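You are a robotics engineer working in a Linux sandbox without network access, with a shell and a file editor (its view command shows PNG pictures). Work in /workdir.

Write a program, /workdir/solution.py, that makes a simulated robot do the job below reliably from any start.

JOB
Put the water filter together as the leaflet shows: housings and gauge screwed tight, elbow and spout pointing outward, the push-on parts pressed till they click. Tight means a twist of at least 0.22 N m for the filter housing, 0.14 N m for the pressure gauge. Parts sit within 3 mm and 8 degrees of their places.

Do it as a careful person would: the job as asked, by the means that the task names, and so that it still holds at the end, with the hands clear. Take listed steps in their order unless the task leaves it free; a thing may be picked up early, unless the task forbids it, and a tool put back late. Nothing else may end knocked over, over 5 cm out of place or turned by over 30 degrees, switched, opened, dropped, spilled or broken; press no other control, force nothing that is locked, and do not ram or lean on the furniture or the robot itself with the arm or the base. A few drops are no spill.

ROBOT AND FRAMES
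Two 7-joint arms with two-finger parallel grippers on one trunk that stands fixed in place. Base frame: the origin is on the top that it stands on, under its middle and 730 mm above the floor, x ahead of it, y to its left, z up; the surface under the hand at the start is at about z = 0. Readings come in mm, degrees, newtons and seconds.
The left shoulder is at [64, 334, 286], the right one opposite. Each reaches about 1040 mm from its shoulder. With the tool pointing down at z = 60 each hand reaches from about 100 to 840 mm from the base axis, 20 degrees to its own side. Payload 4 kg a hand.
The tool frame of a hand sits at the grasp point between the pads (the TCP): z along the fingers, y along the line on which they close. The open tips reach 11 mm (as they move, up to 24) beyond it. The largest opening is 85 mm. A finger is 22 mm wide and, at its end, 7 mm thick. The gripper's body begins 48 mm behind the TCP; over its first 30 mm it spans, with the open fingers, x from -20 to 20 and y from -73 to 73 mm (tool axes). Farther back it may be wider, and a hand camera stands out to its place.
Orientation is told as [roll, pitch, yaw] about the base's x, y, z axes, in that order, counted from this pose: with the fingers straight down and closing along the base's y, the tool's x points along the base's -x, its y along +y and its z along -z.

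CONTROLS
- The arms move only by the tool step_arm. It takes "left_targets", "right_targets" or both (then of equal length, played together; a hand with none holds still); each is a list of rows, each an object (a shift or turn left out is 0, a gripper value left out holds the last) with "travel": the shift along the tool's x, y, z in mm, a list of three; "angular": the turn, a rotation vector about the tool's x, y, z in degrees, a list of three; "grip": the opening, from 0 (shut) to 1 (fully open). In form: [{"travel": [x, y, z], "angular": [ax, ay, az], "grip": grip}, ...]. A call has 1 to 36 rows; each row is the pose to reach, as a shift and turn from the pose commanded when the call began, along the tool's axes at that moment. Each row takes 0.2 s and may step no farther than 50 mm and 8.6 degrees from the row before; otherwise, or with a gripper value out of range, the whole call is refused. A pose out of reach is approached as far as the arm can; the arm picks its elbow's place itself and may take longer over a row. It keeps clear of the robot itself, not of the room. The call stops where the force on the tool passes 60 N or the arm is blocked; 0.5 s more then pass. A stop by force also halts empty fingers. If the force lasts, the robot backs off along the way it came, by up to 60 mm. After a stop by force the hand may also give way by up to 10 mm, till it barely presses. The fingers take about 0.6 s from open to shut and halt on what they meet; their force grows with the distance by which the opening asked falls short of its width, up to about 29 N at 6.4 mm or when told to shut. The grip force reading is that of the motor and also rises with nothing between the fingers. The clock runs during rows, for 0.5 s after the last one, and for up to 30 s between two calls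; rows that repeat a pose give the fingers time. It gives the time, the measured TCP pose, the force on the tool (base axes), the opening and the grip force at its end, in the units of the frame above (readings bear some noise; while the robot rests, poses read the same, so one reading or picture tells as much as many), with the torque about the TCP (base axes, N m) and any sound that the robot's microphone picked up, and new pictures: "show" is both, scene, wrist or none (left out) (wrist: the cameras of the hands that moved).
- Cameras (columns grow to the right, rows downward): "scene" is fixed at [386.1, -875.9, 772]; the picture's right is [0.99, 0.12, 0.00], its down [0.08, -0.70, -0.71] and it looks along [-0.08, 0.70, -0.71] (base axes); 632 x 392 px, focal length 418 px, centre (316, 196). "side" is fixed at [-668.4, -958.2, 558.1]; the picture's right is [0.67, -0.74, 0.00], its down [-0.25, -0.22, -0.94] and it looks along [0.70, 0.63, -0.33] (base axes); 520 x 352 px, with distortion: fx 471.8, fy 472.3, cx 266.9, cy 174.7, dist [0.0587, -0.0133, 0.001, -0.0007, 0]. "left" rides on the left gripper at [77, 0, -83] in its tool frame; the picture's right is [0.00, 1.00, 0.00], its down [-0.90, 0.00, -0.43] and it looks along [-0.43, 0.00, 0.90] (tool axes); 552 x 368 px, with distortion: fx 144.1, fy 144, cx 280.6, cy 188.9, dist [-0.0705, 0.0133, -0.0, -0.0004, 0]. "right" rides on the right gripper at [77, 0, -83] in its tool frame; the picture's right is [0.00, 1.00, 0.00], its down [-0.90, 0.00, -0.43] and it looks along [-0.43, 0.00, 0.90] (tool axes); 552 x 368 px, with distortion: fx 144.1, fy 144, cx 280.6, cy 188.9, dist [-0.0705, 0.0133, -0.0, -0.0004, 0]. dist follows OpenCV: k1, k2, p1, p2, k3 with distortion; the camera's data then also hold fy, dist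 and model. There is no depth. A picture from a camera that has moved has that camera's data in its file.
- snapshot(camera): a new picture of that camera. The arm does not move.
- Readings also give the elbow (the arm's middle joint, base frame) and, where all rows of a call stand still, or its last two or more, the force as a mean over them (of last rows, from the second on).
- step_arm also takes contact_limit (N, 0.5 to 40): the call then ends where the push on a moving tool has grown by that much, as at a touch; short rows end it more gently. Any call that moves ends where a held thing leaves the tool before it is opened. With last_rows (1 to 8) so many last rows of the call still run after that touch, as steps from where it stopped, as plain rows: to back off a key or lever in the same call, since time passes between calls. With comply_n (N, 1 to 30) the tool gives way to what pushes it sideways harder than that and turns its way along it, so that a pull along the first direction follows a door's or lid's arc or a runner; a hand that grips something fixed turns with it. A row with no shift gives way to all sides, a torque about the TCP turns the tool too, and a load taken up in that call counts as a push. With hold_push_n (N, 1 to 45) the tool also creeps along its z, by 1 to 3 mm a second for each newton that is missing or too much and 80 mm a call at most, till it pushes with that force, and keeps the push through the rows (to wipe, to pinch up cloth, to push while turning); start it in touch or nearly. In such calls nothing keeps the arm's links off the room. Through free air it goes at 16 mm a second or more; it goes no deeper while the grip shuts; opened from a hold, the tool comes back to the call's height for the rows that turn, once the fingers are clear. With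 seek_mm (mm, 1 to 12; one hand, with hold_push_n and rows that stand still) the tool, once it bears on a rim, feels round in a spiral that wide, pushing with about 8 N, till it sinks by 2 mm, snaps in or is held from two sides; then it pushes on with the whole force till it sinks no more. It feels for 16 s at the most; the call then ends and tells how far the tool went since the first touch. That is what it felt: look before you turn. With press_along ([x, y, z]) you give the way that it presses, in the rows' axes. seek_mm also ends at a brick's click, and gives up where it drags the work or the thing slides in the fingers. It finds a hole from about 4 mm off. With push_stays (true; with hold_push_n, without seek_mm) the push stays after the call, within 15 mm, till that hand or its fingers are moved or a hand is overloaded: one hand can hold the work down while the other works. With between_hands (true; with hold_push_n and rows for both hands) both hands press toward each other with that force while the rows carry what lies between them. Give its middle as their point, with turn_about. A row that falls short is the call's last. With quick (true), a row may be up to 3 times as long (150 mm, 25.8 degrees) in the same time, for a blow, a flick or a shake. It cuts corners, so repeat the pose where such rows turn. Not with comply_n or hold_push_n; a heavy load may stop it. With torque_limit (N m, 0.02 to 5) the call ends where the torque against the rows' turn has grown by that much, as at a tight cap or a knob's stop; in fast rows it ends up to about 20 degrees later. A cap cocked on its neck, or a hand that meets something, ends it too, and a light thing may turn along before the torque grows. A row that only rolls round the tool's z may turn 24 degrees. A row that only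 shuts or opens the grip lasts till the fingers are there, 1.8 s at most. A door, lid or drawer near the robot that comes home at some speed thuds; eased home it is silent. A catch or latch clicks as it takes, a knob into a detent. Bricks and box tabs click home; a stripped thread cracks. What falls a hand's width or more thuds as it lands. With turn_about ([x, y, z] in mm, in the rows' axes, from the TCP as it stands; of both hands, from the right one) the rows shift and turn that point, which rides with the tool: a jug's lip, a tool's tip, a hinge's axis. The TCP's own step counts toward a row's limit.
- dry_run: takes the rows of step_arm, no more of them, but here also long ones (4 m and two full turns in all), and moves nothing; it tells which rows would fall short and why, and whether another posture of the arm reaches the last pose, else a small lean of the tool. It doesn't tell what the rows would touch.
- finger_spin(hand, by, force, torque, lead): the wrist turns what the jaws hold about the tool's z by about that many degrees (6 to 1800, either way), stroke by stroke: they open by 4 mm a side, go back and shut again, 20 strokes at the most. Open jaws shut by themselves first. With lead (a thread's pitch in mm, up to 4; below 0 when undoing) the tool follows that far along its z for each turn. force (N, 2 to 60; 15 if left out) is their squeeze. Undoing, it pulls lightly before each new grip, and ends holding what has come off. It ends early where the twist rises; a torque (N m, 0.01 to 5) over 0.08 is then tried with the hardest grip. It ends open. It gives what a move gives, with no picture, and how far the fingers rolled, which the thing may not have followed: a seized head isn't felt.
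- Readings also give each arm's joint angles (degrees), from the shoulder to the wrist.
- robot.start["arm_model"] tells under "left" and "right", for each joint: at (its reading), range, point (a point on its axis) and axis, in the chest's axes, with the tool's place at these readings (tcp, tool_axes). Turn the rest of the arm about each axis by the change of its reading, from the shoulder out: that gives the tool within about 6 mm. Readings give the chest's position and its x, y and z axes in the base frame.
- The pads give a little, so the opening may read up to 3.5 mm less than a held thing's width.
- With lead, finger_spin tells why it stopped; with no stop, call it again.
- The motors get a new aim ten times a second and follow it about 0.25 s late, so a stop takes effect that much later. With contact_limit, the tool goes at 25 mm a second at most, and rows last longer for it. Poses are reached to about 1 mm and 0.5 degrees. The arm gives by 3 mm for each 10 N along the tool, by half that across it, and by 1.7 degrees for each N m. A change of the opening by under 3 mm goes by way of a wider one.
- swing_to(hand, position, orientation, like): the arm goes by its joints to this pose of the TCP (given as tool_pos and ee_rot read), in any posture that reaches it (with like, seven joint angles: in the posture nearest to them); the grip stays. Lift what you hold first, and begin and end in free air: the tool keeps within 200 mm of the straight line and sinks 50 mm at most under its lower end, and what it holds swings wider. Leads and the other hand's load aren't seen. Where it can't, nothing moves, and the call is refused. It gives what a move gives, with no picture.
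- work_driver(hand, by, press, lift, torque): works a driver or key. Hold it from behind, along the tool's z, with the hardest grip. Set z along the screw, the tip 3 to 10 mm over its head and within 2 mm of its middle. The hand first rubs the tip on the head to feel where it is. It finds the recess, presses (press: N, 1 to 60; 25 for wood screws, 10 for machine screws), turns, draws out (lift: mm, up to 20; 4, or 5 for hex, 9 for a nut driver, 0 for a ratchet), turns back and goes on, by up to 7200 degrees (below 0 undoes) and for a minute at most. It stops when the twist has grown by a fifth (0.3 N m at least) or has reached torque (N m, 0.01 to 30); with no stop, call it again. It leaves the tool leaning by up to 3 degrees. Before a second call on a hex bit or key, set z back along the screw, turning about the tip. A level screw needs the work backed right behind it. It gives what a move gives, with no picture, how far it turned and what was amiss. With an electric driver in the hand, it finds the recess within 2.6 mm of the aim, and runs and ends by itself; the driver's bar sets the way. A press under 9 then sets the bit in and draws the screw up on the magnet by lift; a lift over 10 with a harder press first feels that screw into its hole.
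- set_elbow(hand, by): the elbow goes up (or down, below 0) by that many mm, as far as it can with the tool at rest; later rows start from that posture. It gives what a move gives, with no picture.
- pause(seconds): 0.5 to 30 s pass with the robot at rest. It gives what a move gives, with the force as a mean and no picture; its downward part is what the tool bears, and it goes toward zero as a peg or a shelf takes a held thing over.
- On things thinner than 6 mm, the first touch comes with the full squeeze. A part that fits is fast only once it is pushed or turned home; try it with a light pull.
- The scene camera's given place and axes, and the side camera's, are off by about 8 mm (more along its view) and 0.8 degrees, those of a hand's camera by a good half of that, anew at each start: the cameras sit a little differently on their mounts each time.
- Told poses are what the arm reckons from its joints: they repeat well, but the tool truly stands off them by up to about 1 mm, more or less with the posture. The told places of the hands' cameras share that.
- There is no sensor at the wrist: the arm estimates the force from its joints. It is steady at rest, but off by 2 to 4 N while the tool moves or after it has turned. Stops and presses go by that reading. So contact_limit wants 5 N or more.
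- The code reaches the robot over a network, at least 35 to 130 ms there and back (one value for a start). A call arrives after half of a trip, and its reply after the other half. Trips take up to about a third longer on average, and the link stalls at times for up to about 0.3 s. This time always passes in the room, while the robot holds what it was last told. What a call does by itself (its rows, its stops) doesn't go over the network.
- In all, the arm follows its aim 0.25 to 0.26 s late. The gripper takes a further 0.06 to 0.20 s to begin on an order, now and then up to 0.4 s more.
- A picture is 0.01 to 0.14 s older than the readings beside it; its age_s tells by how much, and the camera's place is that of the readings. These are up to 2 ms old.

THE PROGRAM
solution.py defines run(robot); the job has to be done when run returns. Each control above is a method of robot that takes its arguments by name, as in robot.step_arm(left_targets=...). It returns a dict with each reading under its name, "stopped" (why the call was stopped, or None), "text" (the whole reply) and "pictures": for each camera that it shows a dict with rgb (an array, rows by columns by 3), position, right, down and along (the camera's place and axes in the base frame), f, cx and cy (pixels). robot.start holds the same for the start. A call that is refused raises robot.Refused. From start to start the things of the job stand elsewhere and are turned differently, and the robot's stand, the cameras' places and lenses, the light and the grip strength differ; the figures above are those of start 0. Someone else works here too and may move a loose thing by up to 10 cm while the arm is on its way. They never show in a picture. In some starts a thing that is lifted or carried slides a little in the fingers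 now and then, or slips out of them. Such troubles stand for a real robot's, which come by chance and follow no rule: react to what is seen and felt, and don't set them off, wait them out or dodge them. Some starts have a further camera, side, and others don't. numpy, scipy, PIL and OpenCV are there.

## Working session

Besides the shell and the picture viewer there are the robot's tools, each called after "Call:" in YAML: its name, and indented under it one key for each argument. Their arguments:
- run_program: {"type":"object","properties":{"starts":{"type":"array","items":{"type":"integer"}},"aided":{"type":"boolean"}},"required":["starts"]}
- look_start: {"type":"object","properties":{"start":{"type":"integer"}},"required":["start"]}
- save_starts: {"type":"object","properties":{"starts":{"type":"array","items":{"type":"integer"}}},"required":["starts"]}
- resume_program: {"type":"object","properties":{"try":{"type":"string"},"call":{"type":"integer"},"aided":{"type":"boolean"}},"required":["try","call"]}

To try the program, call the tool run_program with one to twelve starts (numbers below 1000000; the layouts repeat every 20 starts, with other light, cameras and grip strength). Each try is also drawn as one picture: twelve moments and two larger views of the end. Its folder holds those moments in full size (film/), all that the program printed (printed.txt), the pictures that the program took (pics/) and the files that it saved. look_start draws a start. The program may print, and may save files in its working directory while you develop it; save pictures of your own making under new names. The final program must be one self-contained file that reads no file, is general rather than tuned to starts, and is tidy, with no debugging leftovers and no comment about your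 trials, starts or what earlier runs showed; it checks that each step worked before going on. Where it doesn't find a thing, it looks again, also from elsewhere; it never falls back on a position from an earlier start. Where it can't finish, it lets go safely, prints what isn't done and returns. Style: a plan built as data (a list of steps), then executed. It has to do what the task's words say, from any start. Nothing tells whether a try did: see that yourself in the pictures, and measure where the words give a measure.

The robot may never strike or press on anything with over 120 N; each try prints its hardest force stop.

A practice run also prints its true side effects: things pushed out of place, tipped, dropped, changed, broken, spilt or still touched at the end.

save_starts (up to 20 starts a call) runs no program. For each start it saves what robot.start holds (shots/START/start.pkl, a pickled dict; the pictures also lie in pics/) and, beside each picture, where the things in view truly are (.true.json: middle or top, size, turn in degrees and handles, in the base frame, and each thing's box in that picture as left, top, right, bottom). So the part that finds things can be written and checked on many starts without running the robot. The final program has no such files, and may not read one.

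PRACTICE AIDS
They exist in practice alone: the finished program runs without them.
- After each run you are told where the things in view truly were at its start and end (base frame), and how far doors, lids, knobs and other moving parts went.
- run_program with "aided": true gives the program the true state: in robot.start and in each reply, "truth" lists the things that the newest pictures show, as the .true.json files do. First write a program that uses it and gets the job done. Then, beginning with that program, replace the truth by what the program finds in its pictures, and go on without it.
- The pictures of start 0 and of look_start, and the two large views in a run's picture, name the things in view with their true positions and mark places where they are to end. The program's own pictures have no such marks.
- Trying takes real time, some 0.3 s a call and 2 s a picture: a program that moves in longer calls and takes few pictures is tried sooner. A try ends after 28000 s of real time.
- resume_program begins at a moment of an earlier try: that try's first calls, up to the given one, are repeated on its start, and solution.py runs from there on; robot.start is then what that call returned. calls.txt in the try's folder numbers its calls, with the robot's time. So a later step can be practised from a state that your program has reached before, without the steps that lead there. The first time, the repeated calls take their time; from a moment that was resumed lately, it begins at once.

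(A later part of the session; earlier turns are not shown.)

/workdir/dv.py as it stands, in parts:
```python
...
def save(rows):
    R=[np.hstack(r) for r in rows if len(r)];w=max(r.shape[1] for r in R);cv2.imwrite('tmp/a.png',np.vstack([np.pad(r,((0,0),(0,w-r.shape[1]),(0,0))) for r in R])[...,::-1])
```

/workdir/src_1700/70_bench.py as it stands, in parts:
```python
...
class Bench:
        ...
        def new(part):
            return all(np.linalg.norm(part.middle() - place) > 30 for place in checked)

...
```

View /tmp/ends.png

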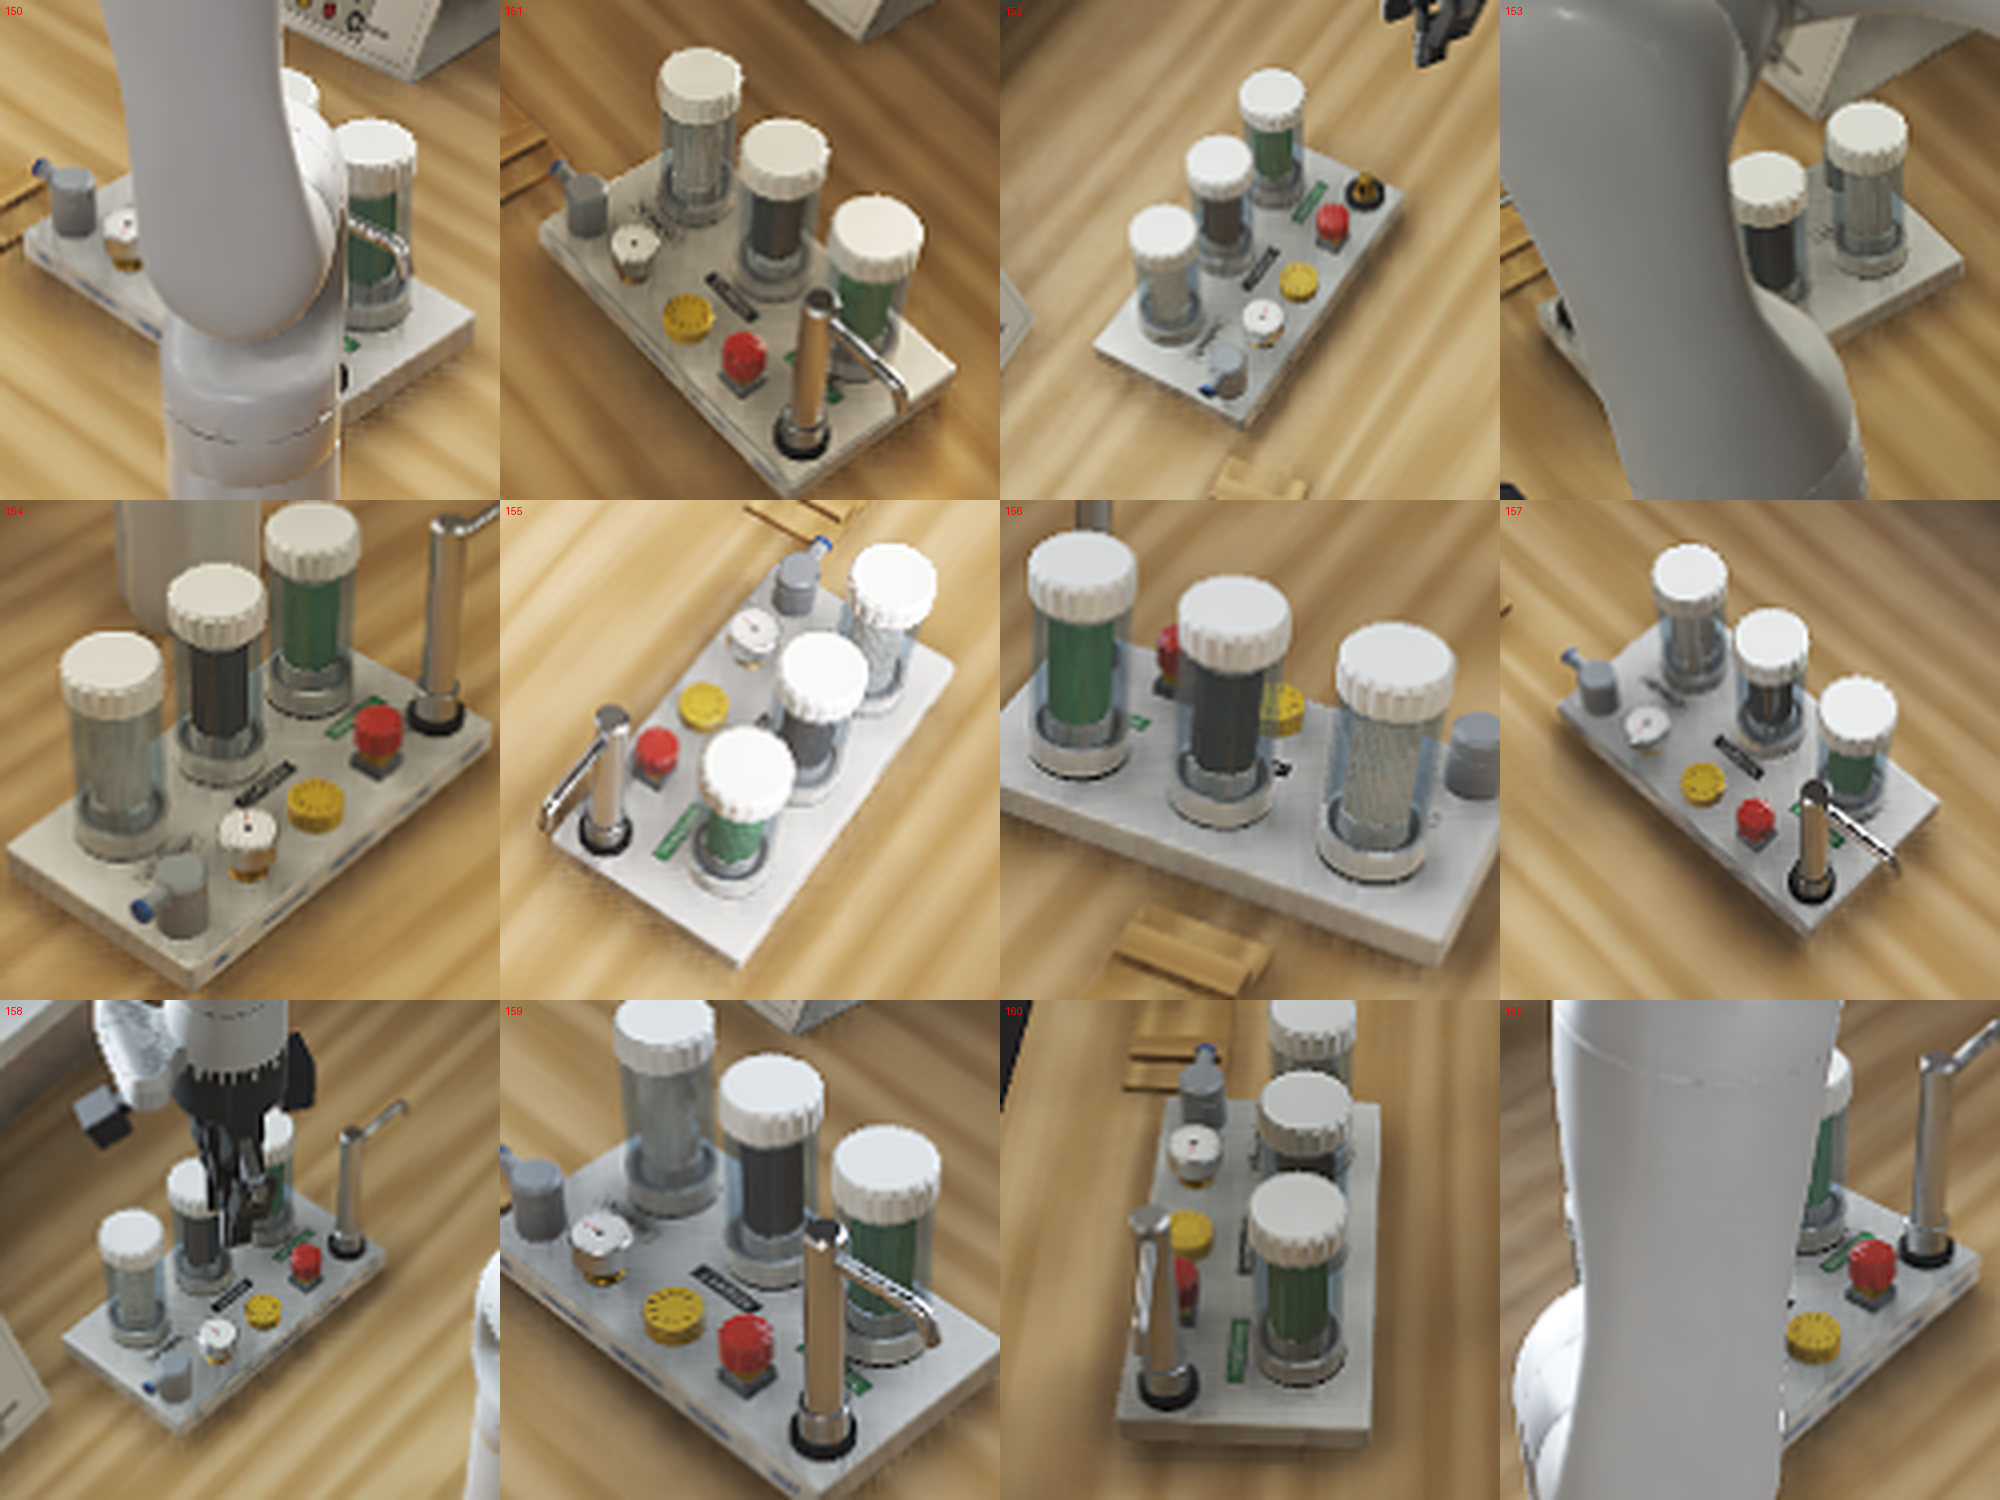

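```bash
cd /workdir; cat > /tmp/mont.py <<'EOF'
import sys,glob,os
from PIL import Image, ImageDraw
def pics(s):
    fs=glob.glob(f'runs/039_start{s}/pics/*.png')
    return sorted(fs,key=lambda f:int(os.path.basename(f).split('_')[0]))
def num(f): return int(os.path.basename(f).split('_')[0])
def mont(fs,out,cols=5,size=(400,267),crop=None):
    rows=(len(fs)+cols-1)//cols
    W=Image.new('RGB',(cols*size[0],rows*size[1]))
    for i,f in enumerate(fs):
        im=Image.open(f).convert('RGB')
        if crop: im=im.crop(crop)
        im=im.resize(size,Image.LANCZOS)
        ImageDraw.Draw(im).text((4,4),f.split('start')[1].replace('/pics/',' '),fill='cyan')
        W.paste(im,((i%cols)*size[0],(i//cols)*size[1]))
    W.save(out)
if __name__=='__main__':
    mont([f for f in pics(152) if 204<=num(f)<=460][:40],'/tmp/a152.png')
    mont([f for f in pics(152) if 1108<=num(f)][:35],'/tmp/b152.png')
    mont(pics(153)[-8:]+pics(156)[-8:],'/tmp/g.png',4,(500,333))
EOF
python /tmp/mont.py; sed -n '195,440p' runs/039_start152/calls.txt | tr '\n' ';' | cut -c1-6000
```

```text
195 379.9 s snapshot;196 381.3 s step_arm;197 386.8 s swing_to;198 388.8 s step_arm;199 388.9 s snapshot;200 394.2 s step_arm;201 397.5 s swing_to;202 400.9 s swing_to;203 401.0 s snapshot;204 424.9 s swing_to;205 427.9 s swing_to;206 428.0 s snapshot;207 429.5 s step_arm;208 429.7 s snapshot;209 430.6 s step_arm;210 433.1 s step_arm;211 434.3 s step_arm;212 436.1 s step_arm;213 439.3 s swing_to;214 442.3 s swing_to;215 446.0 s swing_to;216 448.2 s step_arm;217 450.9 s step_arm;218 452.3 s step_arm;219 454.3 s step_arm;220 455.9 s step_arm;221 456.0 s snapshot;222 459.8 s step_arm;223 463.9 s swing_to;224 465.3 s step_arm;225 465.5 s snapshot;226 467.5 s step_arm;227 473.1 s swing_to;228 475.1 s step_arm;229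 475.2 s snapshot;230 476.6 s step_arm;231 482.0 s swing_to;232 483.3 s step_arm;233 483.5 s snapshot;234 503.4 s step_arm;235 510.2 s swing_to;236 510.4 s snapshot;237 511.9 s step_arm;238 512.0 s snapshot;239 513.0 s step_arm;240 515.5 s step_arm;241 516.5 s step_arm;242 518.3 s step_arm;243 523.0 s swing_to;244 525.2 s swing_to;245 527.7 s swing_to;246 530.7 s step_arm;247 533.5 s step_arm;248 534.5 s step_arm;249 536.4 s step_arm;250 538.5 s step_arm;251 538.7 s snapshot;252 542.1 s step_arm;253 547.4 s swing_to;254 548.8 s step_arm;255 548.9 s snapshot;256 550.2 s step_arm;257 555.7 s swing_to;258 557.0 s step_arm;259 557.1 s snapshot;260 558.5 s step_arm;261 563.9 s swing_to;262 565.2 s step_arm;263 565.3 s snapshot;264 594.5 s step_arm;265 600.1 s swing_to;266 600.3 s snapshot;267 601.8 s step_arm;268 602.0 s snapshot;269 603.0 s step_arm;270 605.2 s step_arm;271 606.4 s step_arm;272 608.0 s step_arm;273 616.5 s swing_to;274 616.6 s snapshot;275 619.2 s step_arm;276 621.3 s step_arm;277 622.7 s step_arm;278 630.5 s swing_to;279 630.6 s snapshot;280 632.8 s step_arm;281 634.1 s step_arm;282 635.2 s step_arm;283 635.3 s snapshot;284 644.9 s swing_to;285 645.2 s snapshot;286 654.2 s swing_to;287 655.4 s step_arm;288 655.5 s snapshot;289 656.9 s step_arm;290 662.6 s swing_to;291 663.8 s step_arm;292 664.0 s snapshot;293 665.3 s step_arm;294 670.6 s swing_to;295 672.0 s step_arm;296 672.1 s snapshot;297 677.4 s step_arm;298 684.4 s swing_to;299 684.6 s snapshot;300 710.4 s swing_to;301 710.5 s snapshot;302 712.8 s step_arm;303 712.9 s snapshot;304 713.9 s step_arm;305 716.3 s step_arm;306 717.5 s step_arm;307 720.5 s step_arm;308 727.7 s swing_to;309 727.9 s snapshot;310 731.2 s step_arm;311 733.7 s step_arm;312 735.3 s step_arm;313 737.1 s step_arm;314 738.6 s step_arm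;315 743.6 s step_arm;316 746.2 s swing_to;317 746.3 s snapshot;318 754.1 s swing_to;319 755.4 s step_arm;320 755.5 s snapshot;321 757.6 s step_arm;322 763.3 s swing_to;323 764.6 s step_arm;324 764.8 s snapshot;325 766.1 s step_arm;326 771.4 s swing_to;327 772.3 s step_arm;328 772.4 s snapshot;329 785.5 s swing_to;330 785.6 s snapshot;331 787.1 s step_arm;332 787.3 s snapshot;333 789.0 s step_arm;334 791.0 s step_arm;335 791.2 s snapshot;336 792.9 s step_arm;337 794.3 s step_arm;338 797.0 s swing_to;339 797.1 s snapshot;340 798.6 s step_arm;341 798.7 s snapshot;342 799.8 s step_arm;343 801.2 s step_arm;344 803.0 s step_arm;345 803.9 s step_arm;346 804.7 s step_arm;347 805.9 s step_arm;348 806.8 s step_arm;349 807.6 s step_arm;350 808.8 s step_arm;351 809.7 s step_arm;352 810.5 s step_arm;353 811.8 s step_arm;354 812.6 s step_arm;355 813.4 s step_arm;356 814.6 s step_arm;357 815.5 s step_arm;358 816.3 s step_arm;359 817.6 s step_arm;360 818.4 s step_arm;361 819.2 s step_arm;362 820.6 s step_arm;363 821.4 s step_arm;364 822.2 s step_arm;365 823.5 s step_arm;366 824.3 s step_arm;367 825.1 s step_arm;368 826.4 s step_arm;369 827.2 s step_arm;370 828.0 s step_arm;371 829.3 s step_arm;372 830.1 s step_arm;373 830.9 s step_arm;374 832.2 s step_arm;375 833.0 s step_arm;376 833.8 s step_arm;377 835.1 s step_arm;378 835.9 s step_arm;379 836.7 s step_arm;380 838.0 s step_arm;381 838.8 s step_arm;382 839.6 s step_arm;383 840.9 s step_arm;384 841.7 s step_arm;385 842.5 s step_arm;386 843.8 s step_arm;387 844.6 s step_arm;388 845.6 s step_arm;389 846.8 s step_arm;390 847.7 s step_arm;391 848.5 s step_arm;392 849.7 s step_arm;393 850.6 s step_arm;394 851.4 s step_arm;395 852.6 s step_arm;396 854.1 s step_arm;397 855.9 s step_arm;398 857.8 s step_arm;399 858.8 s step_arm;400 860.2 s step_arm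;401 860.3 s snapshot;402 861.3 s step_arm;403 869.9 s swing_to;404 870.0 s snapshot;405 871.7 s step_arm;406 871.8 s snapshot;407 873.0 s step_arm;408 874.2 s step_arm;409 874.5 s snapshot;410 876.4 s step_arm;411 877.8 s step_arm;412 879.7 s swing_to;413 879.8 s snapshot;414 880.9 s step_arm;415 881.0 s snapshot;416 882.0 s step_arm;417 883.7 s step_arm;418 885.5 s step_arm;419 887.3 s step_arm;420 888.4 s step_arm;421 889.7 s step_arm;422 889.9 s snapshot;423 890.9 s step_arm;424 896.7 s swing_to;425 898.7 s swing_to;426 898.8 s snapshot;427 900.6 s step_arm;428 900.7 s snapshot;429 901.8 s step_arm;430 903.2 s step_arm;431 903.3 s snapshot;432 905.2 s step_arm;433 906.7 s step_arm;434 908.7 s swing_to;435 911.0 s swing_to;436 911.1 s snapshot;437 912.2 s step_arm;438 912.3 s snapshot;439 913.3 s step_arm;440 915.0 s step_arm;
```

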